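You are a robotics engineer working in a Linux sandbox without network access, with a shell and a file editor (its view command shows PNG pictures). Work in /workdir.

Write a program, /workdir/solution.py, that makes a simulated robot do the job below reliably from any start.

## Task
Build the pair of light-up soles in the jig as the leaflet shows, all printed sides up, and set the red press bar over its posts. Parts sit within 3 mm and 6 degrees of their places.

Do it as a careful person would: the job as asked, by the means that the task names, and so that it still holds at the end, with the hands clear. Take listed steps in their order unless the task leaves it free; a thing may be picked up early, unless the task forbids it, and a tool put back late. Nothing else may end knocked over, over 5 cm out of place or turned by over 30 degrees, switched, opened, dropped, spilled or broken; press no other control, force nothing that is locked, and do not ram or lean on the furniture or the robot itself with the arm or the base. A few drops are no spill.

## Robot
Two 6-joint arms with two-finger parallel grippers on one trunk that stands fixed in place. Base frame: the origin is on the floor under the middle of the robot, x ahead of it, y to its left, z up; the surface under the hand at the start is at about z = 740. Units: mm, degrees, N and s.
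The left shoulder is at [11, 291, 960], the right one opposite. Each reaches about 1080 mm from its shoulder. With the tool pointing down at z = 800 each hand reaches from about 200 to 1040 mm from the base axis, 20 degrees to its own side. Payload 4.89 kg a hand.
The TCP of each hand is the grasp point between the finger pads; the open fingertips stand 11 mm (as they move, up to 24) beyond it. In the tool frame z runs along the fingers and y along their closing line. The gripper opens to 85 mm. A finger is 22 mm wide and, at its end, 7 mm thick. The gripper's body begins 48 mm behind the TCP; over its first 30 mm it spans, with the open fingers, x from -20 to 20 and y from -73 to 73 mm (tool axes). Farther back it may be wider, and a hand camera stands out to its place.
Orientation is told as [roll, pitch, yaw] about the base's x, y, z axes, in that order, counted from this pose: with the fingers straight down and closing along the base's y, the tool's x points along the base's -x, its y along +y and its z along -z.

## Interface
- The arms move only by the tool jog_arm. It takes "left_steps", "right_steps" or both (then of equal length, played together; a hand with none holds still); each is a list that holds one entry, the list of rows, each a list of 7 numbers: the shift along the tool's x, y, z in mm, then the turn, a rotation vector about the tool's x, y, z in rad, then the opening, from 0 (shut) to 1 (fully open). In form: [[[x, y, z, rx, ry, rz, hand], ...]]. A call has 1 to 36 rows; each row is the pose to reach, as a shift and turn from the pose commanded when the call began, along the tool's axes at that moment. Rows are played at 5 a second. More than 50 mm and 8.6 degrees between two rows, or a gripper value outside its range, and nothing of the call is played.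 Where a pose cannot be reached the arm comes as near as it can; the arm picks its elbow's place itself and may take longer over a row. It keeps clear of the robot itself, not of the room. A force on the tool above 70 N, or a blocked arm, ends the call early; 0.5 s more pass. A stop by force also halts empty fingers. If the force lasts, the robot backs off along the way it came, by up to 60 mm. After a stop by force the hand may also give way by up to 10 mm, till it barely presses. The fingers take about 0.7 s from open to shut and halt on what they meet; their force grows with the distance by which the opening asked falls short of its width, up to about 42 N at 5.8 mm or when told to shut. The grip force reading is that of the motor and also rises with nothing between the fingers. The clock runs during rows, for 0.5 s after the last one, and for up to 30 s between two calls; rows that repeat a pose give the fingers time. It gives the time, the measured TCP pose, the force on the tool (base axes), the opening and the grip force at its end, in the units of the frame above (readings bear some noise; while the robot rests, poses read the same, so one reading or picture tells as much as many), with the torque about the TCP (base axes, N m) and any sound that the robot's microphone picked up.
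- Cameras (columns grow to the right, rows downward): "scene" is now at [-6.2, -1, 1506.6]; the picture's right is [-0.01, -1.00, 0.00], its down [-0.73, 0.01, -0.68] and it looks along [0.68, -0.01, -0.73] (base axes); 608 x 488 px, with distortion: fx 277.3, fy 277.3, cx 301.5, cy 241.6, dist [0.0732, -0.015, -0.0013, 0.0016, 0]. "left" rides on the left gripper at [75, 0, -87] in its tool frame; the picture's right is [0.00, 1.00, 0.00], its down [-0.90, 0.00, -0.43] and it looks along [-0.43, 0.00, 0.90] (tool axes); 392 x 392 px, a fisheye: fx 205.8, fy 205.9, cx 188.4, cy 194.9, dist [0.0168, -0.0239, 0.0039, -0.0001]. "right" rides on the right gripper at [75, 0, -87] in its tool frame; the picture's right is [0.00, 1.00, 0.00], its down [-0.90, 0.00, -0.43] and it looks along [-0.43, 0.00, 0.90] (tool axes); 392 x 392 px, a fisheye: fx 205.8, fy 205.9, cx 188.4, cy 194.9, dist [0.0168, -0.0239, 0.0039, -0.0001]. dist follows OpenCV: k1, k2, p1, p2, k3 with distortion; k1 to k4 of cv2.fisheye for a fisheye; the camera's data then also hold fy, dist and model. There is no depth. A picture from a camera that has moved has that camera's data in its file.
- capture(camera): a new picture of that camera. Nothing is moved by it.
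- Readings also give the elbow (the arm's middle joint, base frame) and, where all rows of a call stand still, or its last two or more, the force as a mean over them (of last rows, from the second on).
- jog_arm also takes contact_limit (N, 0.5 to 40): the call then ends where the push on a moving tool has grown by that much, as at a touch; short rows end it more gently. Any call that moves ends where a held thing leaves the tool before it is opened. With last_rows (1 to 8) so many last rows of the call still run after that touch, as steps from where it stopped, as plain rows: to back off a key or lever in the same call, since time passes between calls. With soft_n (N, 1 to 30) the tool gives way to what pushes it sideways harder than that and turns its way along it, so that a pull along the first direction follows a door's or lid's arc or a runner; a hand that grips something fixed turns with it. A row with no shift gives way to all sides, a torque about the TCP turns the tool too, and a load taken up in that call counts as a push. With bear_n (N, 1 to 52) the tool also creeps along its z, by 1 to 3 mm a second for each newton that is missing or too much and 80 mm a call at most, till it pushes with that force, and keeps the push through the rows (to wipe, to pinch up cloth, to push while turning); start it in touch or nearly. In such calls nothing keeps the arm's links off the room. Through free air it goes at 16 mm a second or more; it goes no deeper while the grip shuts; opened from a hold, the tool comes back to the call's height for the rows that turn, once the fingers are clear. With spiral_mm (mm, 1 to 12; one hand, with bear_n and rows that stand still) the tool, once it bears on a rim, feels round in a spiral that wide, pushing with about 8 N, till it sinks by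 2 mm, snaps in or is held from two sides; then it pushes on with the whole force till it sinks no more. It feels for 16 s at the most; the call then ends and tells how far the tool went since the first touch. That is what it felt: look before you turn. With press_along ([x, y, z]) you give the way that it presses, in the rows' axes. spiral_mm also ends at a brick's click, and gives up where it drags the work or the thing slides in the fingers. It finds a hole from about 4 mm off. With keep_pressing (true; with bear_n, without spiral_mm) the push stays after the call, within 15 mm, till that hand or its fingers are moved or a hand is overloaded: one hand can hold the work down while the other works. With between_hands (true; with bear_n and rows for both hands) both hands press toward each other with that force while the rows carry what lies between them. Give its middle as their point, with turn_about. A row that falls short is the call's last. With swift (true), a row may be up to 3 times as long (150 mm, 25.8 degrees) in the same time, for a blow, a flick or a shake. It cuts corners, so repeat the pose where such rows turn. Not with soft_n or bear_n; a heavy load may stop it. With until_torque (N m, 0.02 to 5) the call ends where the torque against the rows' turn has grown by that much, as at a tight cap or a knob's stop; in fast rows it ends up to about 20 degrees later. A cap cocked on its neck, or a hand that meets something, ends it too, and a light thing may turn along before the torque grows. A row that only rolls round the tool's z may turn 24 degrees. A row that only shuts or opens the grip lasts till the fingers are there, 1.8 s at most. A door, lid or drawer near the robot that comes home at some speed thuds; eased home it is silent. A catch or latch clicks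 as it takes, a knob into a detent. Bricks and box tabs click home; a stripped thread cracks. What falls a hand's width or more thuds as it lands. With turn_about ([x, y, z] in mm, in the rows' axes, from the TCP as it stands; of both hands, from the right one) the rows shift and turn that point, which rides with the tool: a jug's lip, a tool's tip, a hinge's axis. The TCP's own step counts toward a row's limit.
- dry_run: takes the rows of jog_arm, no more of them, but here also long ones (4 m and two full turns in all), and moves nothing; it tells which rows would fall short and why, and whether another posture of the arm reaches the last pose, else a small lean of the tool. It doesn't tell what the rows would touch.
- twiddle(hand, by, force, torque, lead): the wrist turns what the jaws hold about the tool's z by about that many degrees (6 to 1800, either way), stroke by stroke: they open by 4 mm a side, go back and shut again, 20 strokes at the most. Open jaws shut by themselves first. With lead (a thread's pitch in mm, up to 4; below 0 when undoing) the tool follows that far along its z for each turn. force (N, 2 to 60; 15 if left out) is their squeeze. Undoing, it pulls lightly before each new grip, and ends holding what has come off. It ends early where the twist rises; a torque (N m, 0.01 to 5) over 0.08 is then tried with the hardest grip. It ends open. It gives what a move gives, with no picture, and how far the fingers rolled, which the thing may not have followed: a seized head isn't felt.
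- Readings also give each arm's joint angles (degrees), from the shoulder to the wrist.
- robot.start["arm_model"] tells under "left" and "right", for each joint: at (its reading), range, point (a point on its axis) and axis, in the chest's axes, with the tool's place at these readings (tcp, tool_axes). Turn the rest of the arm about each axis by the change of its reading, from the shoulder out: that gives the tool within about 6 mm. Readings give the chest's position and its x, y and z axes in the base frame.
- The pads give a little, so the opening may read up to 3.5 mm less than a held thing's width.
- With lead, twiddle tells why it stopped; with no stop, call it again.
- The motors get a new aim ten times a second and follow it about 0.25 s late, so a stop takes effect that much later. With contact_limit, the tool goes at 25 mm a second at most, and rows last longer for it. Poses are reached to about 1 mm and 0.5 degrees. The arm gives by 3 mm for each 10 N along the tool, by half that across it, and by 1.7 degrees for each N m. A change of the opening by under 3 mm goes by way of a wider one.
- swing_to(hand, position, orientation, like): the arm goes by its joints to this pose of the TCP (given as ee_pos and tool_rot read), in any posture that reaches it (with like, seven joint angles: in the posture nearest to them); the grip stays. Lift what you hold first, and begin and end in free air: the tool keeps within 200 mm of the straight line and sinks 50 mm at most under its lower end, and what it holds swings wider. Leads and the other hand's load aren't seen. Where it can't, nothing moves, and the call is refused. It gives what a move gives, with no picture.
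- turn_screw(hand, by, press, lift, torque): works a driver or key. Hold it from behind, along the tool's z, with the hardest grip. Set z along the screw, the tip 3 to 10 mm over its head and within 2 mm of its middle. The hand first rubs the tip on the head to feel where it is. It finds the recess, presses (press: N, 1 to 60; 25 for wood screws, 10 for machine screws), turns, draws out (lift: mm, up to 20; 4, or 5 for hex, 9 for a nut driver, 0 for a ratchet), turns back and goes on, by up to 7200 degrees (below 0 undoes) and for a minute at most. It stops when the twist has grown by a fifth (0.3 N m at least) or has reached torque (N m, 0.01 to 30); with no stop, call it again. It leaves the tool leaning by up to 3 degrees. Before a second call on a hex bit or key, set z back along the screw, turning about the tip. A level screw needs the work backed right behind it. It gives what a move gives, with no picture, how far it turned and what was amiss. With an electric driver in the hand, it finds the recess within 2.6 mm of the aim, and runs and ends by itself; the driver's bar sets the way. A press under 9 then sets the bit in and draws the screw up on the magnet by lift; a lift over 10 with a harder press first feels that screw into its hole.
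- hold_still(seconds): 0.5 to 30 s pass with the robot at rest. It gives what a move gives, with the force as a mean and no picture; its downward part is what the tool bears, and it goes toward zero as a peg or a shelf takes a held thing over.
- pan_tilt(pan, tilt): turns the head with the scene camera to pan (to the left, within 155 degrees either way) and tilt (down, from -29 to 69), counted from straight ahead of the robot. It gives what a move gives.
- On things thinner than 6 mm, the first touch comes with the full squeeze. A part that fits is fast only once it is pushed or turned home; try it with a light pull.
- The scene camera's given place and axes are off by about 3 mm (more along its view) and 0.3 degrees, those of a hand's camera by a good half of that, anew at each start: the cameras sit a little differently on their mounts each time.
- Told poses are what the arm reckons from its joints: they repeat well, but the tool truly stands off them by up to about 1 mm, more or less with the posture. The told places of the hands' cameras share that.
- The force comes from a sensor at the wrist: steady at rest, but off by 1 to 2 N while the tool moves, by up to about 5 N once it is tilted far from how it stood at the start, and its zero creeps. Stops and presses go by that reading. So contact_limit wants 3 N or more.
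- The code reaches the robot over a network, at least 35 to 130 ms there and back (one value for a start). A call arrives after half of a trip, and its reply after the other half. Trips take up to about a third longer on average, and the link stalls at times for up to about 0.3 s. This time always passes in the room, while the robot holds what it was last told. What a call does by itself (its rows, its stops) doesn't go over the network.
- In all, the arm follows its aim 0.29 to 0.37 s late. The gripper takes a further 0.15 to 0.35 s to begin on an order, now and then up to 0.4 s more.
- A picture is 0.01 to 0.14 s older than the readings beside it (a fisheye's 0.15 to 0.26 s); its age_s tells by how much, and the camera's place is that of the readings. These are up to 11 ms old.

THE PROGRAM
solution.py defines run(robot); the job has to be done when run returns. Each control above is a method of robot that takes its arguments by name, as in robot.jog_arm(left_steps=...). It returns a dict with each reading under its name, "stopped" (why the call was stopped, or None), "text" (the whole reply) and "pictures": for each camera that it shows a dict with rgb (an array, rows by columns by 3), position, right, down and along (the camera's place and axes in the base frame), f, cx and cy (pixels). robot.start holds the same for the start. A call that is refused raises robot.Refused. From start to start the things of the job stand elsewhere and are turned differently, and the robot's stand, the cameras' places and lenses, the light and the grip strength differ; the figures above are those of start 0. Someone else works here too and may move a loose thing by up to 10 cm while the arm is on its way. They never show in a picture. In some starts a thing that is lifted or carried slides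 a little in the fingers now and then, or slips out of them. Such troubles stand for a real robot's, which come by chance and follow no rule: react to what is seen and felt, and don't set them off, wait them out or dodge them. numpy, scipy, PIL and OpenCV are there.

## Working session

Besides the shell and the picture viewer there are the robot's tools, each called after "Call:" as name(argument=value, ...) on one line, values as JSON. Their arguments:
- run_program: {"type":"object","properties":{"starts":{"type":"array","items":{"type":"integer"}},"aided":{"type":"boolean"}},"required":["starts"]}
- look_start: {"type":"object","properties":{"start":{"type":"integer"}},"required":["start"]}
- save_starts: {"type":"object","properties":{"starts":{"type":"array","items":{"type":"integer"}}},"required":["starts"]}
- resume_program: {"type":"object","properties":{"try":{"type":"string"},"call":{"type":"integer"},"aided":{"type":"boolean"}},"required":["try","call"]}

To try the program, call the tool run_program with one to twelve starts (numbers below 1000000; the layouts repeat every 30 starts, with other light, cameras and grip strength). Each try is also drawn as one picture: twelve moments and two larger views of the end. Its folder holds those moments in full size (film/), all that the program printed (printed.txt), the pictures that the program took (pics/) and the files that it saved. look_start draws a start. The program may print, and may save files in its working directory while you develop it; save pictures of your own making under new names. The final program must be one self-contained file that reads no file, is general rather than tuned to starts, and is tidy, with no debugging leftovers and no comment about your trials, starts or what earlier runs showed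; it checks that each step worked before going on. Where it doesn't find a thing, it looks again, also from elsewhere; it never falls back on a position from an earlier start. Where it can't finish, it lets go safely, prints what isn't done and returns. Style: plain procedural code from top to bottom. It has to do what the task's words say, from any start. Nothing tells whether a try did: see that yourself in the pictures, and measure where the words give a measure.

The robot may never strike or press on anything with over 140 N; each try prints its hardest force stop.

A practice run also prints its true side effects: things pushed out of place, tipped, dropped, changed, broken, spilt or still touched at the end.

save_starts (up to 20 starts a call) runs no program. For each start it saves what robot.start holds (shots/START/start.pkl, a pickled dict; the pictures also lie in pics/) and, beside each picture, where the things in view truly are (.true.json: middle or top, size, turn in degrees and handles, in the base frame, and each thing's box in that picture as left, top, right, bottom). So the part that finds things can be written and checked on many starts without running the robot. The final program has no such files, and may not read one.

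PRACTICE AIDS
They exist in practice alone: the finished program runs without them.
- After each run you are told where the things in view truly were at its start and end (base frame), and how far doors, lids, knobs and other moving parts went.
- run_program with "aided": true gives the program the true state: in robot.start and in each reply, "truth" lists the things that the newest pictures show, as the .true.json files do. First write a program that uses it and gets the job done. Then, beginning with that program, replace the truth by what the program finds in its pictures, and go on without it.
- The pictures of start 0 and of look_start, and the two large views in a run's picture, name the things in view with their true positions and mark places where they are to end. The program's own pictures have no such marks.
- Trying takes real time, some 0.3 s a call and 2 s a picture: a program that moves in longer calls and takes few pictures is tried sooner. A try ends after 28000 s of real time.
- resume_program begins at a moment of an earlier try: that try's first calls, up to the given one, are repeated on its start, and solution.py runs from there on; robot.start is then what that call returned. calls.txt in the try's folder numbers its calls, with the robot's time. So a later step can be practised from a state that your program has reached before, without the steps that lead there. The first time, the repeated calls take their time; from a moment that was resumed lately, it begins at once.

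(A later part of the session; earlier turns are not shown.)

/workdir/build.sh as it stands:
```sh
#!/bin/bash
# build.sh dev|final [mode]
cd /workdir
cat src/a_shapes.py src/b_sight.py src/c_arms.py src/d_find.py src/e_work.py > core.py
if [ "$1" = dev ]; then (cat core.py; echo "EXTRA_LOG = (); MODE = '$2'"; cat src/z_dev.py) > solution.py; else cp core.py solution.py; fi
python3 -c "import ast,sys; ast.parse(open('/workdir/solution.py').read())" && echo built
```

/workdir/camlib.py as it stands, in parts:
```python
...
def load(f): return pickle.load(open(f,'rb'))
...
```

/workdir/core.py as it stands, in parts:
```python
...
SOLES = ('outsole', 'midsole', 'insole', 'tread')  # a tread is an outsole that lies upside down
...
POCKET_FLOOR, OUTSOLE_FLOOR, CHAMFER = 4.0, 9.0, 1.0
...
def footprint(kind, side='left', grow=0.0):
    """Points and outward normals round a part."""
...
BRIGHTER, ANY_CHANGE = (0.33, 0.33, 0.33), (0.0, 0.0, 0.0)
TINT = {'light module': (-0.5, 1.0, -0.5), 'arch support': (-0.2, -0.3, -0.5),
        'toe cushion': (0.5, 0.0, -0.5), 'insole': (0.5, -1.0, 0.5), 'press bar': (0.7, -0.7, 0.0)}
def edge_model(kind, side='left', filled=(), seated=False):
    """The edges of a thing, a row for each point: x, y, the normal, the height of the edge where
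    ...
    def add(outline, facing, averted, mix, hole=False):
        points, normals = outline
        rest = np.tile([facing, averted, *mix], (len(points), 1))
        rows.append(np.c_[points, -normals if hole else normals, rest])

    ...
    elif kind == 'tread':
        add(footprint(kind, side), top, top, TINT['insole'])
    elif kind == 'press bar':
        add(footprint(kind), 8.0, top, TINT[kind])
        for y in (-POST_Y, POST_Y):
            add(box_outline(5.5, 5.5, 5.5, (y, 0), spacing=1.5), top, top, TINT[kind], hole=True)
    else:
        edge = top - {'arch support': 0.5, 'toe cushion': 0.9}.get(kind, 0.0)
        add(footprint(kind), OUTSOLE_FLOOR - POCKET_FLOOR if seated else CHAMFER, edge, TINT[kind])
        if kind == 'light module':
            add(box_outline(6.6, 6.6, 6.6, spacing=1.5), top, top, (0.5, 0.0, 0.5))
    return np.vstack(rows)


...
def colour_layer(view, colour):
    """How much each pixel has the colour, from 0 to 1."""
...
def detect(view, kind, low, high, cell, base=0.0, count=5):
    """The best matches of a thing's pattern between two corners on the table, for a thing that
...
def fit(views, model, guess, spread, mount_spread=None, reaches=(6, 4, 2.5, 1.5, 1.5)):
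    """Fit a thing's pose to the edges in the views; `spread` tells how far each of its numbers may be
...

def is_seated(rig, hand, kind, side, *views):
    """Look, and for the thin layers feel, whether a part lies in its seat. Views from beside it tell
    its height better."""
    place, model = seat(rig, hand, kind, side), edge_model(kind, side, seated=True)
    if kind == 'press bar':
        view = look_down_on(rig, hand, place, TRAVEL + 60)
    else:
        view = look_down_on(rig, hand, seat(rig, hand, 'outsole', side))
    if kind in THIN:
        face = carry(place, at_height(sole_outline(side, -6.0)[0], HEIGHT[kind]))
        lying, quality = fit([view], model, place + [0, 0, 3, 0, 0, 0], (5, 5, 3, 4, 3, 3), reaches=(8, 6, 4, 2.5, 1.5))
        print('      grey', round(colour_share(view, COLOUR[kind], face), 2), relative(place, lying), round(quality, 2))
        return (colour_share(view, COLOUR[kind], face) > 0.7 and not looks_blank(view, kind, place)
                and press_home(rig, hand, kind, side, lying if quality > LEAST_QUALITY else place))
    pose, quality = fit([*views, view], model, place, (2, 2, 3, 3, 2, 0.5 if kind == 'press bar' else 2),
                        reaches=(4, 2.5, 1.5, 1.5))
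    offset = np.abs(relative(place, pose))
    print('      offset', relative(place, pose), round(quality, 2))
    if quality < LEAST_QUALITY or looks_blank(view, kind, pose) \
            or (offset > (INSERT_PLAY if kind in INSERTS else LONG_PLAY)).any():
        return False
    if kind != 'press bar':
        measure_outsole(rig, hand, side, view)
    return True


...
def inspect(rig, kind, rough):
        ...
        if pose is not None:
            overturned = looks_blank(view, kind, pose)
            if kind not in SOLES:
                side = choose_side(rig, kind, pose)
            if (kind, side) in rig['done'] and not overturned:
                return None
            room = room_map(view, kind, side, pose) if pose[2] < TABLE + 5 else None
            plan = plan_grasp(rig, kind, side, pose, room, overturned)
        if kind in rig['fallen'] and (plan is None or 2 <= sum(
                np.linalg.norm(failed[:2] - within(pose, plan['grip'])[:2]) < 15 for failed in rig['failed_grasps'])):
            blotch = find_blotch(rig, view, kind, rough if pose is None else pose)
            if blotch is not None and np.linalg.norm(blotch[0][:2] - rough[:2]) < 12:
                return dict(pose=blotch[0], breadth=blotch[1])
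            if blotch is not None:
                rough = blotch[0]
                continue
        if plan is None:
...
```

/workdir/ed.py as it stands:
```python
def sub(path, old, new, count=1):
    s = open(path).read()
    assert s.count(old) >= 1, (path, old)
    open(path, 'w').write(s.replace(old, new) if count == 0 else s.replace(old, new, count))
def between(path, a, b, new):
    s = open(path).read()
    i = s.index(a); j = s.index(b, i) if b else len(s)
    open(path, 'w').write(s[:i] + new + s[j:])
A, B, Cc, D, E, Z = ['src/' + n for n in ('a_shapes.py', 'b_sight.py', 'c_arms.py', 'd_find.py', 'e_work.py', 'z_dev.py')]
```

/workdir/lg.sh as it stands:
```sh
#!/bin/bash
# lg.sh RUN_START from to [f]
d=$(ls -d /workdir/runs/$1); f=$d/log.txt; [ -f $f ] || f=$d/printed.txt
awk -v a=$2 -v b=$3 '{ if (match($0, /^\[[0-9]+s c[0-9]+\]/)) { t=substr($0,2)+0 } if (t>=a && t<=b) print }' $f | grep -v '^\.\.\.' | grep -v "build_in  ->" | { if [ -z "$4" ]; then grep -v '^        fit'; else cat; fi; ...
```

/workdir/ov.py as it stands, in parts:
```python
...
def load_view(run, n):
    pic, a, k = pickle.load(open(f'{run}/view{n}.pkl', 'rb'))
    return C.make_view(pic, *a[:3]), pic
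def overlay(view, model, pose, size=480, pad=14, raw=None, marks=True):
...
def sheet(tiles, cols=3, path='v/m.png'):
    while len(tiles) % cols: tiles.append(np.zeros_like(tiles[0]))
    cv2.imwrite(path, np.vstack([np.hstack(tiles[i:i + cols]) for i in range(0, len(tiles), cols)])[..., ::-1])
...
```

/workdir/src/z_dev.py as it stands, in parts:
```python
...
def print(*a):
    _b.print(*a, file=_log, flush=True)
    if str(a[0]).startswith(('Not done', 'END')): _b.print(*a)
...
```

```bash
cd /workdir && for d in runs/012_start*; do echo "== $d"; grep -E "DROP|Not done|> salvage|salvage  ->|> turn_over|turn_over  ->|> set_down|is_seated|Traceback|Error" $d/log.txt | cut -c1-110 | awk '{printf "%s\n", $0}' | sed 's/is_seated/seat/' | tr -s ' ' | paste -sd'|' | fold -w 250; done
```

```text
== runs/012_start1
 DROP at row 7 of 12|[78s c42] seat [right outsole left] -> False |[114s c65] seat [left outsole left] -> True |[137s c79] seat [left outsole right] -> False |[242s c145] seat [left outsole right] -> True | DROP at row 1 of 12|[266s c158] seat [left 
light module left] -> False | DROP at row 6 of 11|[295s c175] seat [left light module left] -> False |[312s c187] > set_down [ left light module left (493.35 235.29 741.17 87.11 0 -0) (0.11 0.08 -29.92 89.96 -0.1|[424s c219] > set_down [ left light m
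odule left (448.47 159.59 741.03 0.44 0 0) (-0 -0.25 -30.56 0.25 -0.03 0.|[525s c253] > set_down [ left light module left (449.18 60.37 741.03 0.45 -0 0) (-0.27 0.11 -30.56 -0.09 -0.25|[612s c290] seat [right light module left] -> True |Not done (dev
) light module [660s c317]| DROP at row 9 of 16|[684s c330] seat [right arch support left] -> True | DROP at row 7 of 12|[706s c343] seat [right arch support right] -> True | DROP at row 1 of 17|[734s c356] seat [right toe cushion left] -> False | DR
OP at row 7 of 17|[773s c373] seat [right toe cushion left] -> False |[822s c396] seat [right toe cushion left] -> True |[915s c422] > set_down [ right toe cushion right (883.59 -123.07 739.96 -0 -0.01 0.04) (0.36 -0.18 -30.07 -15.|[1030s c456] > set
_down [ right toe cushion right (789.39 -100.84 741.01 -0.07 0 -0) (0.2 -0.54 -29.71 -14.87 |[1107s c490] seat [right toe cushion right] -> True | DROP at row 1 of 12|[1129s c503] seat [right midsole right] -> False |[1239s c555] seat [right midsole 
right] -> False |[1315s c588] > set_down [ left midsole right (614.51 97.9 769.97 -0.2 -6.07 -4.13) (27.88 0.12 -19.89 0.17 -6.|[1423s c638] seat [left midsole right] -> False |[1519s c680] seat [left midsole right] -> False |[1574s c718] seat [left 
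midsole left] -> False |[1685s c770] seat [left midsole left] -> False |Not done (dev) midsole [1736s c805]| DROP at row 11 of 17|[1764s c820] seat [right insole left] -> False |[1863s c847] > set_down [ left insole left (613.19 128.99 775.8 -1.24 -1
.14 -2.26) (28.14 0.49 -20.92 -0.04 -0|[1876s c854] seat [left insole left] -> False |[1980s c884] > set_down [ left insole left (791.58 566.79 741.06 0.73 -0.12 0.02) (27.86 0.1 -21.32 -0.08 0.23|[2091s c918] > set_down [ left insole left (791.74 56
5.83 741.12 -0.03 -0.05 0) (28.62 -0.02 -21.03 0.05 0.19 |[2128s c940] seat [left insole left] -> False |[2157s c958] seat [left insole left] -> False |[2260s c988] > set_down [ left insole left (772.56 558.48 741.25 -0.85 -0.06 0.01) (28.21 -0.15 -2
1.08 0.07 0.|[2370s c1022] > set_down [ left insole left (773.23 558.49 741.22 -1.6 -0.08 0) (28.28 0.13 -21.26 0.01 0.15 0|[2480s c1056] > set_down [ left insole left (774.03 557.7 741.16 -2.02 -0.08 0.01) (27.96 -0.17 -21.03 -0.05 0|[2591s c1090] >
 set_down [ left insole left (774.68 557.14 741.03 -2.79 -0.02 -0.02) (27.8 -0.19 -21.21 -0.05 |[2703s c1124] > set_down [ left insole left (774.62 556.3 740.97 -3.17 -0.07 0.01) (28.3 0.04 -21.22 -0.02 0.2|[2814s c1158] > set_down [ left insole left
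 (775.1 555.71 741.29 -3.51 -0.11 -0.01) (27.81 -0.43 -20.86 -0.2 0|Not done (dev) insole [2826s c1164]| DROP at row 8 of 18|[2856s c1181] seat [right press bar left] -> False |[2950s c1220] seat [right press bar left] -> False |[3001s c1243] seat [l
eft press bar left] -> False |[3046s c1264] seat [left press bar left] -> False |[3088s c1285] seat [left press bar left] -> False |[3133s c1306] seat [left press bar left] -> False |[3178s c1327] seat [left press bar left] -> False |[3220s c1348] se
at [left press bar left] -> False |[3262s c1369] seat [left press bar left] -> False |[3304s c1390] seat [left press bar left] -> False |[3349s c1411] seat [left press bar left] -> False |[3401s c1432] seat [left press bar left] -> False |Not done (d
ev) press bar [3401s c1432]
== runs/012_start2
 DROP at row 3 of 12|[82s c44] seat [left outsole right] -> False |[86s c48] > salvage [ outsole (613.18 152.33 760 180 0 0) 68.00] {}|[102s c56] salvage -> None |[110s c60] > salvage [ outsole (608.29 -71.81 760 179.33 0 0) 74.09] {}|[121s c66] > se
t_down [ right outsole left (608.29 -71.81 740 -0.67 0 0) (0 0 -26.59 0 0 0) 66.70 0.00] {}|[133s c72] salvage -> (930 -400 740 0.27 0 0) |[163s c93] seat [right outsole left] -> True |[199s c116] seat [left outsole right] -> True | DROP at row 8 of 
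13|[231s c135] seat [left light module left] -> False | DROP at row 4 of 10|[254s c150] seat [left light module left] -> False |[256s c152] > salvage [ light module (619.16 108.15 760 165.96 0 0) 25.98] {}|[271s c160] salvage -> None |[285s c168] > s
alvage [ light module (617.41 95.14 760 165.96 0 0) 26.71] {}|[299s c176] salvage -> None |[302s c178] > salvage [ light module (617.1 95.33 760 168.69 0 0) 26.89] {}|[316s c186] salvage -> None |[346s c204] seat [left light module left] -> False |[3
58s c212] > set_down [ left light module left (619.41 94.55 755 -6.21 0.4 -8.27) (0.03 0.31 -30.1 75.24 -0.2|[383s c226] > turn_over [ left light module (-0.13 0.3 -31.31 -0.22 -0.08 0.1) 22.00] {}|[417s c238] turn_over -> [right (-0.04 -0.03 -26.22 
90.22 0.08 0.1) 28.20] |[417s c238] > set_down [ right light module left (448.75 99.95 740.63 5.53 0 -0) (-0.04 -0.03 -26.22 90.22 0.0|[476s c267] seat [left light module left] -> True |[495s c277] > salvage [ light module (562.73 202.49 760 120.96 0
 0) 21.58] {}|[495s c277] salvage -> None |[504s c283] > salvage [ light module (562.25 202.04 760 121.61 0 0) 21.24] {}|[504s c283] salvage -> None |Not done (dev) light module [504s c283]| DROP at row 3 of 12|[530s c297] seat [right arch support le
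ft] -> False | DROP at row 2 of 9|[560s c313] seat [left arch support left] -> False |[600s c336] seat [right arch support left] -> True |[632s c353] > salvage [ arch support (548.83 -249.86 760 95.71 0 0) 9.56] {}|[648s c361] salvage -> None |[656s 
c367] > salvage [ arch support (636.12 -194.65 760 90 0 0) 16.00] {}|[670s c375] salvage -> None |[699s c395] > salvage [ arch support (665.25 297.33 760 101.31 0 0) 12.77] {}|[714s c403] salvage -> None |[747s c427] > salvage [ arch support (547.25 
-204.72 760 90 0 0) 21.00] {}|[763s c435] salvage -> None |[795s c459] > salvage [ arch support (546.1 -204.9 760 90 0 0) 20.00] {}|[810s c467] salvage -> None |[818s c473] > salvage [ arch support (635.95 -194.09 760 83.66 0 0) 16.02] {}|[832s c481]
 salvage -> None |[864s c502] > salvage [ arch support (548.31 -249.92 760 98.62 0 0) 10.89] {}|[879s c510] salvage -> None |[910s c532] > salvage [ arch support (547.93 -249.88 760 93.18 0 0) 7.43] {}|[925s c540] salvage -> None |[932s c546] > salva
ge [ arch support (636.27 -196.72 760 98.43 0 0) 16.64] {}|[947s c554] salvage -> None |Not done (dev) arch support [947s c554]| DROP at row 3 of 15|[975s c567] seat [right toe cushion left] -> False | DROP at row 4 of 13|[1013s c584] seat [right toe
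 cushion left] -> False |[1064s c609] seat [left toe cushion left] -> True |[1102s c631] seat [right toe cushion right] -> True | DROP at row 6 of 11|[1123s c644] seat [right midsole right] -> False |[1197s c688] seat [left midsole left] -> True |Not
 done (dev) midsole [1320s c764]| DROP at row 9 of 16|[1342s c777] seat [right insole left] -> False |[1383s c802] seat [left insole left] -> True |[1436s c831] seat [left insole right] -> True | DROP at row 11 of 16|[1467s c846] seat [right press ba
r left] -> False |[1480s c853] > salvage [ press bar (545.42 11.67 760 72.18 0 0) 34.05] {}|[1480s c853] salvage -> None |[1495s c862] > salvage [ press bar (546.05 12.18 760 70.82 0 0) 34.71] {}|[1495s c862] salvage -> None |[1507s c869] > salvage [
 press bar (547.31 12.53 760 72.47 0 0) 34.58] {}|[1507s c869] salvage -> None |[1519s c876] > salvage [ press bar (546.03 12.29 760 71.9 0 0) 35.05] {}|[1519s c876] salvage -> None |[1530s c882] > salvage [ press bar (546.23 12.47 760 71.85 0 0) 35.
07] {}|[1530s c882] salvage -> None |[1540s c887] > salvage [ press bar (547.25 11.17 760 71.57 0 0) 34.84] {}|[1540s c887] salvage -> None |[1552s c894] > salvage [ press bar (545.8 12.27 760 71.86 0 0) 34.75] {}|[1552s c894] salvage -> None |[1562s
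 c900] > salvage [ press bar (546.18 12.12 760 71.2 0 0) 34.64] {}|[1562s c900] salvage -> None |[1574s c907] > salvage [ press bar (547.49 13.36 760 71.94 0 0) 34.07] {}|[1590s c914] > set_down [ left press bar left (547.49 13.36 740 -108.06 0 0) (0
 0 -33.23 0 0 0) 28.10 0.00] {}|[1601s c918] salvage -> (470 360 740 -0.13 0 0) |[1633s c939] seat [left press bar left] -> False |[1698s c966] seat [left press bar left] -> False |Not done (dev) press bar [1698s c966]
== runs/012_start3
 DROP at row 3 of 12|[77s c42] seat [right outsole left] -> False |[88s c48] > salvage [ outsole (615.08 151.36 760 180 0 0) 69.00] {}|[105s c56] salvage -> None |[140s c76] seat [left outsole right] -> True |[147s c82] > salvage [ outsole (614.97 15
1.97 760 180 0 0) 68.00] {}|[163s c90] salvage -> None |[199s c113] seat [right outsole left] -> True | DROP at row 5 of 11|[228s c128] seat [left light module left] -> False |[241s c138] > turn_over [ left light module (-0.31 0.15 -30.66 -179.96 1.1
1 5.39) 22.00] {}|[275s c149] turn_over -> [right (2.46 -0.51 -26.1 -90.04 -1.11 5.39) 28.20] |[275s c149] > set_down [ right light module left (659.33 144.89 754.54 161.16 2.78 6.85) (2.46 -0.51 -26.1 -90| DROP at row 2 of 8|[314s c170] seat [left l
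ight module left] -> False |[355s c194] seat [left light module left] -> True |[387s c214] seat [left light module right] -> True |[412s c228] > set_down [ left arch support left (824.81 24.99 739.9 94.4 0.01 0.02) (8.94 0.04 -25.48 89.95 -0| DROP at
 row 5 of 17|[456s c249] seat [right arch support left] -> False |[509s c273] > salvage [ arch support (476.08 -216.21 760 90 0 0) 14.00] {}|[525s c281] salvage -> None |[531s c285] > salvage [ arch support (482.45 -255.55 760 90 0 0) 10.00] {}|[546s
 c293] salvage -> None |[571s c307] > salvage [ arch support (475.43 -216.21 760 90 0 0) 13.00] {}|[586s c315] salvage -> None |[593s c319] > salvage [ arch support (484.95 -249.55 760 90 0 0) 13.00] {}|[608s c327] salvage -> None |[633s c341] > salv
age [ arch support (476.07 -216.61 760 90 0 0) 13.00] {}|[648s c349] salvage -> None |[654s c353] > salvage [ arch support (483.45 -250.05 760 90 0 0) 11.00] {}|[668s c361] salvage -> None |[693s c373] > salvage [ arch support (484.45 -260.55 760 90 
0 0) 14.00] {}|[708s c381] salvage -> None |[714s c385] > salvage [ arch support (484.45 -250.05 760 90 0 0) 12.00] {}|[729s c393] salvage -> None |[752s c405] > salvage [ arch support (485.45 -250.05 760 90 0 0) 14.00] {}|[767s c413] salvage -> None
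 |Not done (dev) arch support [767s c413]| DROP at row 6 of 19|[796s c426] seat [right toe cushion left] -> False | DROP at row 12 of 17|[837s c444] seat [right toe cushion left] -> False |[876s c462] seat [right toe cushion left] -> False |[929s c48
6] seat [left toe cushion left] -> True |[969s c508] seat [right toe cushion right] -> True | DROP at row 3 of 12|[991s c521] seat [right midsole right] -> False |[1042s c551] seat [left midsole left] -> True |[1070s c567] seat [right midsole right] 
-> False |[1123s c597] seat [right midsole right] -> True | DROP at row 5 of 17|[1145s c610] seat [right insole left] -> False |[1198s c640] seat [right insole left] -> True |[1240s c666] seat [left insole right] -> True | DROP at row 7 of 12|[1270s 
c681] seat [right press bar left] -> False |[1312s c704] seat [left press bar left] -> True 
== runs/012_start5
 DROP at row 7 of 12|[77s c42] seat [right outsole left] -> False |[112s c65] seat [left outsole left] -> True |[146s c85] seat [left outsole right] -> False |[180s c108] seat [right outsole right] -> True | DROP at row 3 of 15|[210s c123] seat [left
 light module left] -> False | DROP at row 6 of 14|[242s c140] seat [left light module left] -> False |[284s c164] seat [left light module left] -> True |[312s c183] seat [left light module right] -> True | DROP at row 4 of 13|[341s c198] seat [right
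 arch support left] -> False |[365s c212] > set_down [ right arch support left (739.27 -98.89 740.43 19.35 -0 0) (-0.15 -0.38 -29.78 -59.84 | DROP at row 4 of 12|[398s c231] seat [right arch support left] -> False |[416s c243] > set_down [ right arch
 support left (783.45 -99.22 740.03 40.28 0 0) (-0.58 -0.33 -29.37 -59.95 -|[462s c269] seat [right arch support left] -> True |[478s c281] > salvage [ arch support (545.74 -271.06 760 12.09 0 0) 24.75] {}|[492s c289] salvage -> None |[502s c297] > s
alvage [ arch support (562.6 389.1 760 180 0 0) 24.00] {}|[516s c305] salvage -> None |[524s c311] > salvage [ arch support (540.6 -271.65 760 90 0 0) 20.00] {}|[539s c319] salvage -> None |[548s c327] > salvage [ arch support (539.68 -271.34 760 90 
0 0) 19.00] {}|[563s c335] salvage -> None |[572s c341] > salvage [ arch support (557.98 440.97 760 86.42 0 0) 7.67] {}|[587s c349] salvage -> None |[593s c353] > salvage [ arch support (666.03 382.42 760 90 0 0) 15.00] {}|[609s c361] salvage -> None
 |[626s c371] > salvage [ arch support (546.01 -308.48 760 97.59 0 0) 7.74] {}|[641s c379] salvage -> None |Not done (dev) arch support [641s c379]| DROP at row 1 of 15|[668s c392] seat [right toe cushion left] -> False | DROP at row 5 of 10|[698s c4
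07] seat [right toe cushion left] -> False |[756s c432] seat [left toe cushion left] -> True |[802s c457] seat [right toe cushion right] -> True | DROP at row 7 of 12|[823s c470] seat [right midsole right] -> False |[874s c500] seat [left midsole lef
t] -> True |Not done (dev) midsole [1096s c642]| DROP at row 10 of 17|[1118s c655] seat [right insole left] -> False |[1161s c682] seat [left insole left] -> True |[1198s c706] seat [left insole right] -> True | DROP at row 2 of 20|[1227s c721] seat 
[right press bar left] -> False |[1271s c745] seat [right press bar left] -> True 
== runs/012_start6
 DROP at row 1 of 12|[88s c44] seat [left outsole left] -> False |[121s c67] seat [left outsole left] -> True |[158s c87] seat [left outsole right] -> True | DROP at row 2 of 9|[180s c100] seat [left light module left] -> False |[192s c108] > salvage
 [ light module (629.2 319.85 760 56.31 0 0) 17.09] {}|[205s c114] > set_down [ left light module left (629.2 319.85 740 56.31 0 0) (0 0 -33.86 0 0 0) 11.50 50.00] {|[211s c117] salvage -> None | DROP at row 6 of 14|[234s c130] seat [left light modul
e left] -> False |[281s c159] seat [left light module left] -> True |[292s c167] > salvage [ light module (629.85 318.99 760 56.31 0 0) 17.36] {}|[304s c173] > set_down [ left light module right (629.85 318.99 740 56.31 0 0) (0 0 -33.86 0 0 0) 11.50 
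50.00]|[324s c182] salvage -> (730 440 740 -0.1 0 0) |[338s c191] > turn_over [ left light module (-0.14 0.01 -31.01 -0.21 0.05 -0.11) 22.00] {}|[376s c203] turn_over -> [right (0.05 0.02 -26.22 90.21 -0.05 -0.11) 28.20] |[376s c203] > set_down [ rig
ht light module right (728.93 454.23 740.54 90.73 0.01 -0.01) (0.05 0.02 -26.22 90|[426s c230] seat [left light module right] -> True | DROP at row 10 of 16|[456s c245] seat [right arch support left] -> False | DROP at row 5 of 11|[483s c262] seat [r
ight arch support left] -> False |[530s c288] seat [right arch support left] -> True |[560s c307] seat [right arch support right] -> True | DROP at row 5 of 14|[586s c320] seat [right toe cushion left] -> False | DROP at row 5 of 10|[627s c338] seat 
[left toe cushion left] -> False |[665s c359] seat [left toe cushion left] -> True |[701s c380] seat [right toe cushion right] -> True | DROP at row 2 of 12|[730s c395] seat [left midsole left] -> False |[774s c423] seat [left midsole left] -> True |
[820s c449] seat [right midsole right] -> True | DROP at row 3 of 16|[843s c462] seat [right insole left] -> False |[899s c492] seat [right insole left] -> True |[943s c518] seat [left insole right] -> True | DROP at row 3 of 18|[973s c533] seat [rig
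ht press bar left] -> False |[1012s c556] > salvage [ press bar (650.53 -258.42 760 37.57 0 0) 29.78] {}|[1025s c562] > set_down [ right press bar left (650.53 -258.42 740 37.57 0 0) (0 0 -33.23 0 0 0) 28.10 0.00] {|[1036s c568] salvage -> (930 -220 
740 0.06 0 0) |[1069s c589] seat [right press bar left] -> True 
== runs/012_start8
 DROP at row 1 of 12|[78s c42] seat [right outsole left] -> False |[125s c68] seat [right outsole left] -> True |[158s c89] seat [left outsole right] -> True | DROP at row 5 of 14|[183s c102] seat [left light module left] -> False |[208s c116] > set_
down [ right light module left (623.52 199.85 755.53 27.2 -2.42 0.58) (-0.11 0.04 -30.31 -74| DROP at row 1 of 8|[248s c137] seat [left light module left] -> False |[289s c161] seat [left light module left] -> True |[318s c180] seat [left light modul
e right] -> True | DROP at row 5 of 16|[346s c195] seat [right arch support left] -> False |[370s c208] > set_down [ left arch support left (495.23 63.05 740.41 119.84 0 -0) (0.08 0.15 -29.78 119.89 -0.| DROP at row 3 of 10|[407s c227] seat [left arc
h support left] -> False |[447s c252] seat [left arch support left] -> True |[486s c274] seat [right arch support right] -> True | DROP at row 11 of 19|[515s c287] seat [right toe cushion left] -> False | DROP at row 1 of 11|[555s c304] seat [right t
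oe cushion left] -> False |[607s c328] seat [right toe cushion left] -> True |[642s c348] seat [right toe cushion right] -> True | DROP at row 4 of 11|[663s c361] seat [right midsole right] -> False |[713s c391] seat [left midsole right] -> True |[75
2s c415] seat [left midsole left] -> True | DROP at row 9 of 17|[780s c430] seat [right insole left] -> False |[824s c457] seat [left insole left] -> True |[864s c481] seat [left insole right] -> True | DROP at row 2 of 17|[894s c496] seat [right pre
ss bar left] -> False |[943s c521] seat [right press bar left] -> False |[979s c542] seat [left press bar left] -> False |[1008s c561] seat [left press bar left] -> False |[1038s c580] seat [left press bar left] -> False |[1068s c599] seat [left pres
s bar left] -> False |[1097s c618] seat [left press bar left] -> False |[1131s c638] seat [left press bar left] -> False |[1160s c657] seat [left press bar left] -> False |[1191s c676] seat [left press bar left] -> False |[1225s c696] seat [left pres
s bar left] -> False |[1254s c715] seat [left press bar left] -> False |Not done (dev) press bar [1254s c715]
```

```bash
cd /workdir && W=170 ./lg.sh 012_start8 894 985 f | grep -v "truth\|move" | head -50; grep offset runs/012_start8/log.txt | tail -9
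```

```text
[894s c496]   is_seated [right press bar left] -> False 
[894s c496] > inspect [ press bar (614.61 99.37 740.73 0.12 0 0)] {}
[902s c499]   identify [press bar] -> None 
[902s c499]   find_blotch [press bar] -> None 
[902s c499]   inspect  -> None 
[906s c501]   survey [] ->  
[906s c501] > inspect [ press bar (635.64 -410.36 740 9 0 0)] {}
        fit [118] (646.37 -409.92 738.51 8.34 -0.1 0.02) q=0.61
        fit [118] (642.23 -410.81 730.56 8.36 -0.24 -0.29) q=0.89
        fit [118] (630.18 -418.41 737.12 8.35 -0.06 -15.03) q=0.62
        fit [118] (642.01 -409.42 730.46 8.36 -0.28 3.53) q=0.90
[910s c503]   identify [press bar] -> [left (646.37 -409.92 738.51 8.34 -0.1 0.02)] 
[910s c503]   inspect  -> {hand=right grip=(0 0 34.23 0 0 0) width=28.00 opening=37.00 direct=True cost=5.08 kind=press bar side=left pose=(646.37 -409.92 738.51 8.34 -0.
        fit [118, 119] (642.47 -410.35 730.4 8.31 0.03 0.02) q=0.82
        fit [119] (642.5 -410.24 730.42 8.33 0.08 -0.02) q=0.88
[920s c509]   grasp [] -> (0.07 -0.33 -34.3 -0.19 0.13 -0.08) 
[920s c509] > insert [ press bar left right (0.07 -0.33 -34.3 -0.19 0.13 -0.08) 28.00] {}
        fit [120] (0.59 1.23 -34.24 -0.13 0.13 -0.09) q=0.78
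[924s c511]   measure_held [right press bar left] -> (0.59 1.23 -34.24 -0.13 0.13 -0.09) 
      entered 30.6 of 20.5 goal [570.84  98.6  803.47  90.25  -0.14   0.  ] off [-0.24 -0.1   0.15]
[934s c514]   insert  -> True 
        fit [121, 122] (569.7 99 758.84 90.21 0.2 0.16) q=0.60
      offset [ -0.27  -0.08 -10.39   0.09   0.2    0.16] 0.6
[943s c521]   is_seated [right press bar left] -> False 
[943s c521] > inspect [ press bar (569.62 99.27 769.23 90.12 0 0)] {}
        fit [123] (570.71 110.43 741.7 90.89 -0.05 0.01) q=0.24
        fit [123] (570.82 99.92 758.96 90.15 -0.03 -0.22) q=0.75
        fit [123] (570.75 99.86 758.97 90.14 -0.1 -0.06) q=0.75
        fit [123] (570.72 100.25 759.15 90.13 0.2 0.07) q=0.73
[952s c525]   identify [press bar] -> [left (570.82 99.92 758.96 90.15 -0.03 -0.22)] 
[952s c525]   inspect  -> {hand=left grip=(0 0 34.23 180 0 0) width=28.00 opening=37.00 direct=True cost=6.11 kind=press bar side=left pose=(570.82 99.92 758.96 90.15 -0.
        fit [123, 124] (570.76 99.68 758.62 90.11 -0.12 -0.22) q=0.71
        fit [124] (570.71 99.66 758.56 90.07 -0.15 -0.24) q=0.69
[963s c531]   grasp [] -> (0.52 0.05 -34.58 179.91 -0.12 -0.22) 
[963s c531] > insert [ press bar left left (0.52 0.05 -34.58 179.91 -0.12 -0.22) 28.00] {}
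        fit [125] (0.74 0.34 -34.54 179.85 -0.03 -0.22) q=0.75
[965s c533]   measure_held [left press bar left] -> (0.74 0.34 -34.54 179.85 -0.03 -0.22) 
      entered 25.4 of 20.5 goal [569.9  101.35 803.57 -89.9   -0.03   0.  ] off [ 0.2  -0.05  0.1 ]
[970s c535]   insert  -> True 
        fit [126, 127] (570.43 100.59 758.62 90.17 -0.2 -0.1) q=0.68
      offset [ -0.01  -0.19 -10.41   0.21  -0.2   -0.1 ] 0.68
[979s c542]   is_seated [left press bar left] -> False 
[979s c542] > inspect [ press bar (570.24 100.6 769.03 89.95 0 0)] {}
        fit [128] (568.85 100.88 739.9 90.17 -0 -0.01) q=0.30
        fit [128] (570.31 100.95 759.04 90.2 0.08 -0.01) q=0.75
        fit [128] (570.27 100.98 759.06 90.2 0.12 0.07) q=0.75
        fit [128] (572.01 100.91 759.16 90.21 0.18 -4.43) q=0.73
[981s c544]   identify [press bar] -> [left (570.31 100.95 759.04 90.2 0.08 -0.01)] 
[981s c544]   inspect  -> {hand=left grip=(0 0 34.23 180 0 0) width=28.00 opening=37.00 direct=True cost=6.10 kind=press bar side=left pose=(570.31 100.95 759.04 90.2 0.0
        fit [128, 129] (570.46 100.78 758.56 90.15 0.01 -0.03) q=0.70
      offset [  0.39   0.22 -10.22   0.05  -0.12  -0.06] 0.71
      offset [ -0.34  -0.32 -10.32   0.21  -0.2    0.02] 0.71
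      offset [ -0.12  -0.3  -10.22   0.16  -0.11   0.03] 0.7
      offset [  0.32  -0.42 -10.36   0.13  -0.14  -0.06] 0.71
      offset [  0.21  -0.27 -10.21  -0.03  -0.2   -0.07] 0.7
      offset [ -0.22  -0.13 -10.34  -0.17  -0.33  -0.13] 0.66
      offset [  0.19   0.19 -10.19   0.09  -0.06  -0.01] 0.72
      offset [  0.39   0.19 -10.08   0.11  -0.2   -0.06] 0.73
      offset [  0.17  -0.49 -10.29   0.19  -0.08  -0.01] 0.71
```

```bash
cd /workdir && cat ov.py | head -60; python3 ov.py 012_start8 118:1 123:1 >/dev/null 2>&1; echo done
```

```text
"""ov.py RUN view[:k] ... : overlay of the k-th fit whose last view is `view`"""
import sys, pickle, numpy as np, cv2
import core as C
def load_view(run, n):
    pic, a, k = pickle.load(open(f'{run}/view{n}.pkl', 'rb'))
    return C.make_view(pic, *a[:3]), pic
def overlay(view, model, pose, size=480, pad=14, raw=None, marks=True):
    pts, found, across, hit = C.trace_edges(view, model, pose[:6], 1.5)
    eye = C.relative(pose[:6], view['camera'][:3, 3])[:2]
    facing = ((eye - model[:, :2]) * model[:, 2:4]).sum(1) > 0
    allp = C.at_height(model[:, :2], np.where(facing, model[:, 4], model[:, 5])); allp = allp[np.isfinite(allp[:, 2])]
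    px = C.project(view, C.carry(pose[:6], allp))
    lo, hi = np.maximum(px.min(0) - pad, 0), np.minimum(px.max(0) + pad, view['image'].shape[1::-1])
    c, r = (lo + hi) / 2, (hi - lo).max() / 2
    s = size / (2 * r)
    M = np.array([[s, 0, size / 2 - s * c[0]], [0, s, size / 2 - s * c[1]]])
    img = cv2.warpAffine(np.clip(view['image'], 0, 255).astype(np.uint8), M, (size, size), flags=cv2.INTER_CUBIC)
    if marks:
        m = cv2.warpAffine(view['clear'] * 255, M, (size, size), flags=cv2.INTER_NEAREST)
        cs, _ = cv2.findContours(m, cv2.RETR_LIST, cv2.CHAIN_APPROX_NONE); cv2.drawContours(img, cs, -1, (0, 255, 255), 1)
        for p in px: cv2.circle(img, tuple(np.round((M @ [*p, 1]) * 8).astype(int)), 10, (255, 0, 0), -1, cv2.LINE_AA, 3)
        for p in found[hit]: cv2.circle(img, tuple(np.round((M @ [*p, 1]) * 8).astype(int)), 8, (255, 255, 0), -1, cv2.LINE_AA, 3)
    return img
def sheet(tiles, cols=3, path='v/m.png'):
    while len(tiles) % cols: tiles.append(np.zeros_like(tiles[0]))
    cv2.imwrite(path, np.vstack([np.hstack(tiles[i:i + cols]) for i in range(0, len(tiles), cols)])[..., ::-1])
if __name__ == '__main__':
    import glob
    run = glob.glob(f'runs/{sys.argv[1]}*')[0]
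    fits = pickle.load(open(f'{run}/fits.pkl', 'rb'))
    tiles = []
    for a in sys.argv[2:]:
        raw = a.endswith('r'); a = a.rstrip('r')
        n, k = (list(map(int, a.split(':'))) + [0])[:2]
        v, pic = load_view(run, n)
        fs = [f for f in fits if f[0][-1][0] == n]
        if not fs or k == 99:
            img = cv2.resize(np.clip(v['image'], 0, 255).astype(np.uint8), (480, 480), interpolation=cv2.INTER_CUBIC); q = 0
        else:
            f = fs[k]; v['camera'] = f[0][-1][1]; q = f[5][1]
            img = overlay(v, f[1], f[5][0], marks=not raw)
        cv2.putText(img, f'{a} q={q:.2f}', (4, 16), 0, 0.5, (255, 255, 255), 1); tiles.append(img)
    sheet(tiles, min(3, len(tiles)))
done
```

View /workdir/v/m.png

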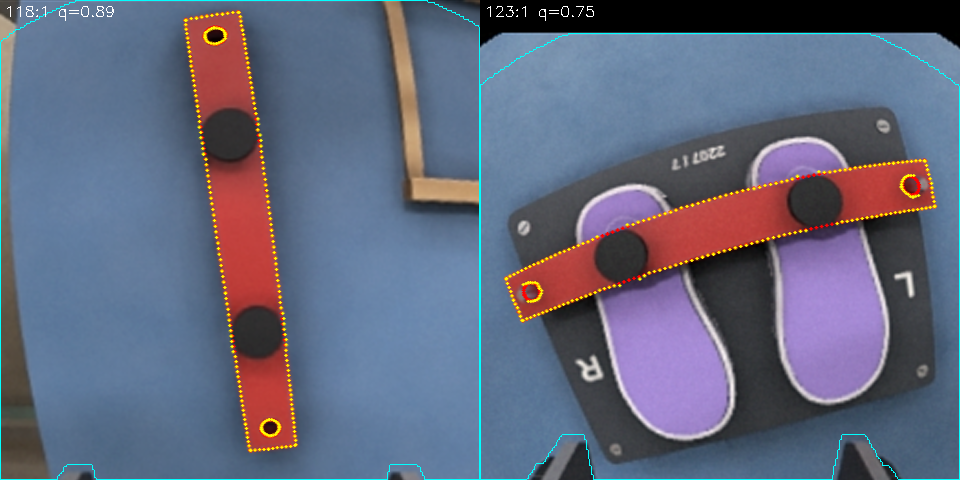

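```bash
cd /workdir && W=150 ./lg.sh 012_start3 387 412 f | grep -v "move" | cut -c1-190 | head -40
```

```text
[387s c214]   is_seated [left light module right] -> True 
        truth [('light mod', [561.0, 152.0, 758.0], 180.0, 0), ('light mod', [562.0, 48.0, 758.0], 1.0, 0)]
[387s c214] > inspect [ arch support (795.15 103.15 740 75 0 0)] {}
        fit [48] (799.05 105.33 739.84 88.99 0.04 -0.01) q=0.75
[390s c216]   identify [arch support] -> [left (799.05 105.33 739.84 88.99 0.04 -0.01)] 
        truth [('arch supp', [735.0, 94.0, 746.0], 111.0, 0), ('arch supp', [798.0, 106.0, 746.0], 89.0, 0)]
[390s c216]   inspect  -> {hand=left grip=(0 0 30.28 180 0 0) width=16.00 opening=25.00 direct=True cost=8.23 kind=arch support side=left pose=(799.05
        fit [48, 49] (799.21 105.28 738.91 88.9 0.06 0.04) q=0.41
        fit [49] (799.37 105.28 738.89 88.89 0.05 0.08) q=0.07
[395s c218]   grasp [] -> None 
[395s c218] > inspect [ arch support (799.05 105.33 739.84 88.99 0.04 -0.01)] {}
        fit [50] (824.36 25.2 740.32 95.12 0.05 -0.02) q=0.79
[399s c220]   identify [arch support] -> [left (824.36 25.2 740.32 95.12 0.05 -0.02)] 
        truth [('arch supp', [735.0, 94.0, 746.0], 111.0, 0), ('arch supp', [824.0, 26.0, 746.0], 95.0, 0)]
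        fit [51] (824.81 24.99 739.9 94.4 0.01 0.02) q=0.94
[402s c222]   identify [arch support] -> [left (824.81 24.99 739.9 94.4 0.01 0.02)] 
        truth [('arch supp', [735.0, 94.0, 746.0], 111.0, 0), ('arch supp', [824.0, 26.0, 746.0], 95.0, 0)]
[402s c222]   inspect  -> {hand=left grip=(-0 4.4 26.69 -90 10 0) width=35.70 opening=44.70 direct=False cost=45.39 kind=arch support side=left pose=(
        fit [51, 52] (824.66 25.06 740.15 94.76 0.02 0.05) q=0.90
        fit [52] (824.57 25.07 740.21 94.8 0.02 0.09) q=0.89
[412s c228]   grasp [] -> (8.94 0.04 -25.48 89.95 -0.09 -9.95) 
[412s c228] > set_down [ left arch support left (824.81 24.99 739.9 94.4 0.01 0.02) (8.94 0.04 -25.48 89.95 -0.09 -9.95) 35.70] {}
```

```bash
cd /workdir && cat > t_adj.py <<'EOF'
import sys, pickle, glob, numpy as np, cv2, core as C, ov
np.set_printoptions(precision=2, suppress=True, linewidth=200)
run, n, x, y, yaw = sys.argv[1], int(sys.argv[2]), *map(float, sys.argv[3:6])
run = glob.glob(f'runs/{run}*')[0]
v, pic = ov.load_view(run, n)
m = C.detect(v, 'arch support', np.array([x-60,y-60]), np.array([x+60,y+60]), 1.5, count=3)
print([(round(s,2), p[[0,1,3]]) for s,p in m])
model = C.edge_model('arch support')
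p, q = C.fit([v], model, [x,y,740,yaw,0,0], C.LYING); print(p, q)
t = [ov.overlay(v, model, p, pad=40, marks=False), ov.overlay(v, model, p, pad=12)]
v2 = dict(v, image=np.repeat(C.colour_layer(v,'black')[...,None]*255,3,2)); t.append(ov.overlay(v2, model, p, pad=40, marks=False))
t[0] = (255*(t[0]/255.)**0.6).astype(np.uint8)
ov.sheet(t)
EOF
python3 t_adj.py 012_start3 48 736 94 111
```

```text
[(0.82, array([737.65,  94.15, 105.  ])), (0.73, array([794.65, 104.65,  75.  ])), (0.41, array([709.15, 152.65,  90.  ]))]
[737.77  93.76 739.62 106.06   0.07  -0.07] 0.37007215862215465
```

View /workdir/v/m.png

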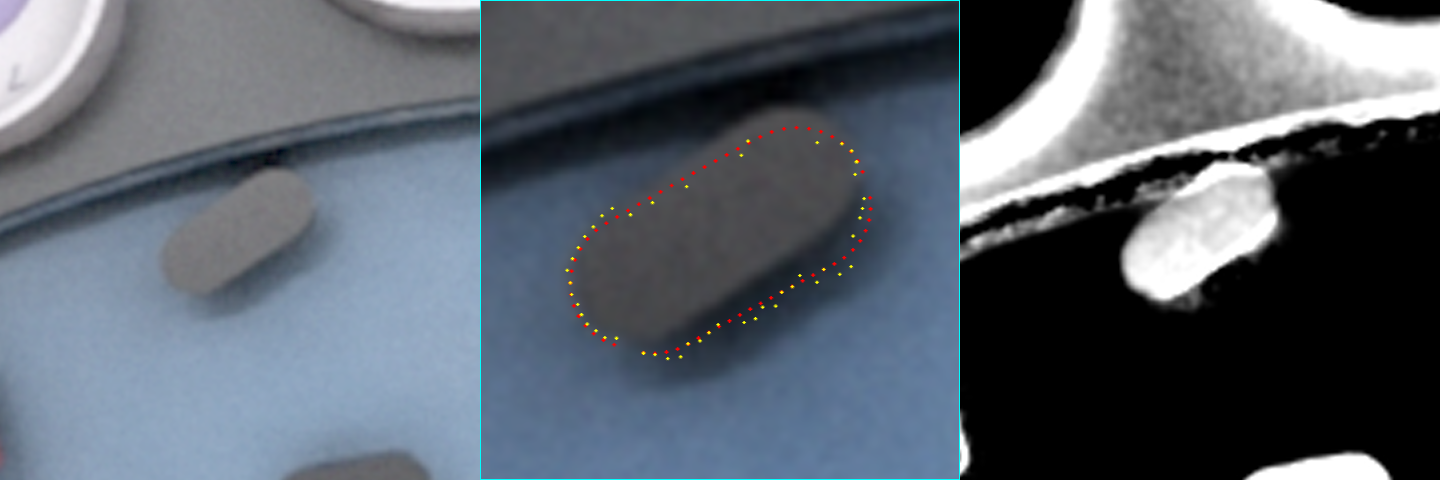

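```bash
cd /workdir && cat > t_arch3.py <<'EOF'
import sys, pickle, glob, numpy as np, cv2, core as C, ov
np.set_printoptions(precision=2, suppress=True, linewidth=200)
am = C.edge_model('arch support')
mixes = [(-0.2,-0.3,-0.5),(1,0,-0.625),(0.8,0,-0.7),(0.7,0,-0.7),(0.5,0,-0.7),(1.0,-0.3,-0.5),(0.3,0,-0.7)]
out = []
for run in sorted(glob.glob('runs/011*')+glob.glob('runs/012*')):
    fits = pickle.load(open(f'{run}/fits.pkl','rb')); seen=set()
    for vs, model, guess, spread, k, r in fits:
        if model.shape == am.shape and np.allclose(model[:, :2], am[:, :2]) and len(vs)==1 and vs[0][0] not in seen and r[1] > 0.3 and 736 < r[0][2] < 743 and abs(r[0][2]-guess[2])<2 and model[0,4]==1.0:
            seen.add(vs[0][0]); v,_ = ov.load_view(run, vs[0][0]); v['camera'] = vs[0][1]
            if C.detect(v,'arch support', r[0][:2]-8, r[0][:2]+8, 1.5, count=1)[0][0] < 0.6 and tuple(spread)==C.LYING: continue
            row=[]
            for mix in mixes:
                m = am.copy(); m[:,6:] = mix
                p,q = C.fit([v], m, guess, spread, **k); row.append((q, np.linalg.norm(p[:2]-r[0][:2])))
            row=np.array(row); out.append(np.r_[row[:,0], row[:,1], tuple(spread)==C.LYING])
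            if row[0,0] < 0.68 or row[2,0] < 0.6: print(run[5:], vs[0][0], 'far' if tuple(spread)==C.LYING else 'near', row[:,0], row[[2],1])
out=np.array(out); n=len(mixes)
for far in (1,0):
    o=out[out[:,-1]==far]; print(far, len(o), 'mean', o[:,:n].mean(0), 'min', o[:,:n].min(0), 'p10', np.percentile(o[:,:n],10,axis=0), 'shift', np.median(o[:,n:2*n],0))
EOF
python3 t_arch3.py
```

```text
011_start2 33 far [0.63 0.73 0.83 0.7  0.7  0.76 0.67] [0.62]
011_start2 34 near [0.8  0.33 0.56 0.67 0.79 0.44 0.8 ] [0.12]
011_start3 36 far [0.46 0.7  0.79 0.79 0.66 0.72 0.52] [0.62]
011_start3 37 near [0.76 0.26 0.58 0.7  0.78 0.32 0.78] [0.2]
011_start4 34 near [0.71 0.3  0.54 0.63 0.74 0.42 0.73] [0.29]
011_start5 34 near [0.5  0.46 0.65 0.7  0.67 0.55 0.59] [0.36]
011_start7 31 near [0.83 0.33 0.59 0.75 0.86 0.42 0.86] [0.11]
011_start7 36 near [0.69 0.25 0.52 0.66 0.75 0.38 0.72] [0.18]
011_start8 33 far [0.67 0.69 0.74 0.78 0.73 0.72 0.71] [0.41]
011_start8 35 far [0.62 0.55 0.78 0.83 0.69 0.7  0.64] [0.09]
011_start8 36 near [0.78 0.24 0.48 0.69 0.83 0.29 0.84] [0.22]
011_start8 38 near [0.91 0.21 0.52 0.72 0.89 0.35 0.91] [0.17]
011_start9 36 far [0.94 0.47 0.42 0.62 0.86 0.43 0.91] [1.09]
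012_start2 63 near [0.85 0.26 0.59 0.75 0.87 0.4  0.88] [0.1]
012_start2 65 far [0.71 0.49 0.46 0.53 0.64 0.5  0.71] [0.35]
012_start2 66 far [0.62 0.67 0.84 0.69 0.68 0.82 0.66] [0.45]
012_start2 67 near [0.8  0.26 0.59 0.68 0.79 0.46 0.81] [0.22]
012_start2 69 far [0.82 0.47 0.52 0.71 0.81 0.37 0.82] [0.71]
012_start2 70 far [0.59 0.53 0.64 0.64 0.65 0.56 0.66] [0.16]
012_start2 71 near [0.74 0.29 0.59 0.68 0.81 0.44 0.79] [0.14]
012_start2 123 far [0.31 0.82 0.83 0.57 0.45 0.81 0.35] [2.7]
012_start3 51 far [0.94 0.44 0.57 0.76 0.92 0.43 0.94] [1.06]
012_start3 53 far [0.68 0.66 0.91 0.84 0.7  0.88 0.7 ] [0.12]
012_start3 56 far [0.87 0.42 0.57 0.72 0.88 0.35 0.88] [0.63]
012_start3 57 far [0.56 0.69 0.74 0.7  0.58 0.69 0.54] [1.04]
012_start3 58 far [0.58 0.67 0.87 0.88 0.84 0.79 0.74] [0.29]
012_start3 59 far [0.44 0.59 0.72 0.74 0.62 0.68 0.59] [1.76]
012_start3 61 far [0.48 0.66 0.81 0.8  0.67 0.73 0.59] [2.99]
012_start3 70 far [0.45 0.65 0.75 0.78 0.69 0.66 0.56] [0.98]
012_start3 78 far [0.44 0.64 0.74 0.77 0.66 0.69 0.55] [1.37]
012_start3 86 far [0.48 0.65 0.79 0.8  0.63 0.7  0.56] [1.4]
012_start3 93 far [0.45 0.61 0.75 0.78 0.63 0.69 0.55] [3.21]
012_start5 55 near [0.54 0.4  0.64 0.8  0.65 0.46 0.61] [0.16]
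012_start5 60 far [0.9  0.61 0.33 0.8  0.93 0.5  0.93] [1.92]
012_start5 62 near [0.6  0.3  0.66 0.82 0.77 0.37 0.71] [0.27]
012_start8 50 far [0.67 0.57 0.77 0.85 0.75 0.67 0.71] [0.12]
012_start8 51 near [0.82 0.18 0.49 0.71 0.86 0.26 0.85] [0.28]
012_start8 53 near [0.9  0.16 0.58 0.78 0.9  0.32 0.91] [0.29]
012_start8 59 near [0.9  0.25 0.55 0.79 0.9  0.34 0.91] [0.05]
012_start8 64 near [0.79 0.26 0.56 0.74 0.84 0.42 0.84] [0.26]
1 61 mean [0.78 0.59 0.76 0.83 0.84 0.63 0.82] min [0.31 0.28 0.33 0.53 0.45 0.35 0.35] p10 [0.48 0.47 0.61 0.7  0.65 0.44 0.56] shift [0.   1.22 0.23 0.18 0.1  0.67 0.05]
0 44 mean [0.82 0.29 0.65 0.79 0.85 0.43 0.85] min [0.5  0.16 0.48 0.63 0.65 0.26 0.59] p10 [0.69 0.21 0.54 0.69 0.75 0.34 0.72] shift [0.03 0.48 0.15 0.07 0.05 0.22 0.05]
```

```bash
cd /workdir && python3 - <<'EOF'
from ed import *
sub(A, "'arch support': (-0.2, -0.3, -0.5),", "'arch support': (0.62, 0.0, -0.7),")
sub(A, """        add(footprint(kind), OUTSOLE_FLOOR - POCKET_FLOOR if seated else CHAMFER, edge, TINT[kind])
""", """        mix = np.negative(BRIGHTER) if seated and kind == 'arch support' else TINT[kind]
        add(footprint(kind), OUTSOLE_FLOOR - POCKET_FLOOR if seated else CHAMFER, edge, mix)
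""")
sub(E, "        if kind in rig['fallen'] and (plan", "        if kind in rig['fallen'] and kind not in SOLES and (plan")
EOF
./build.sh dev
```

```text
built
```

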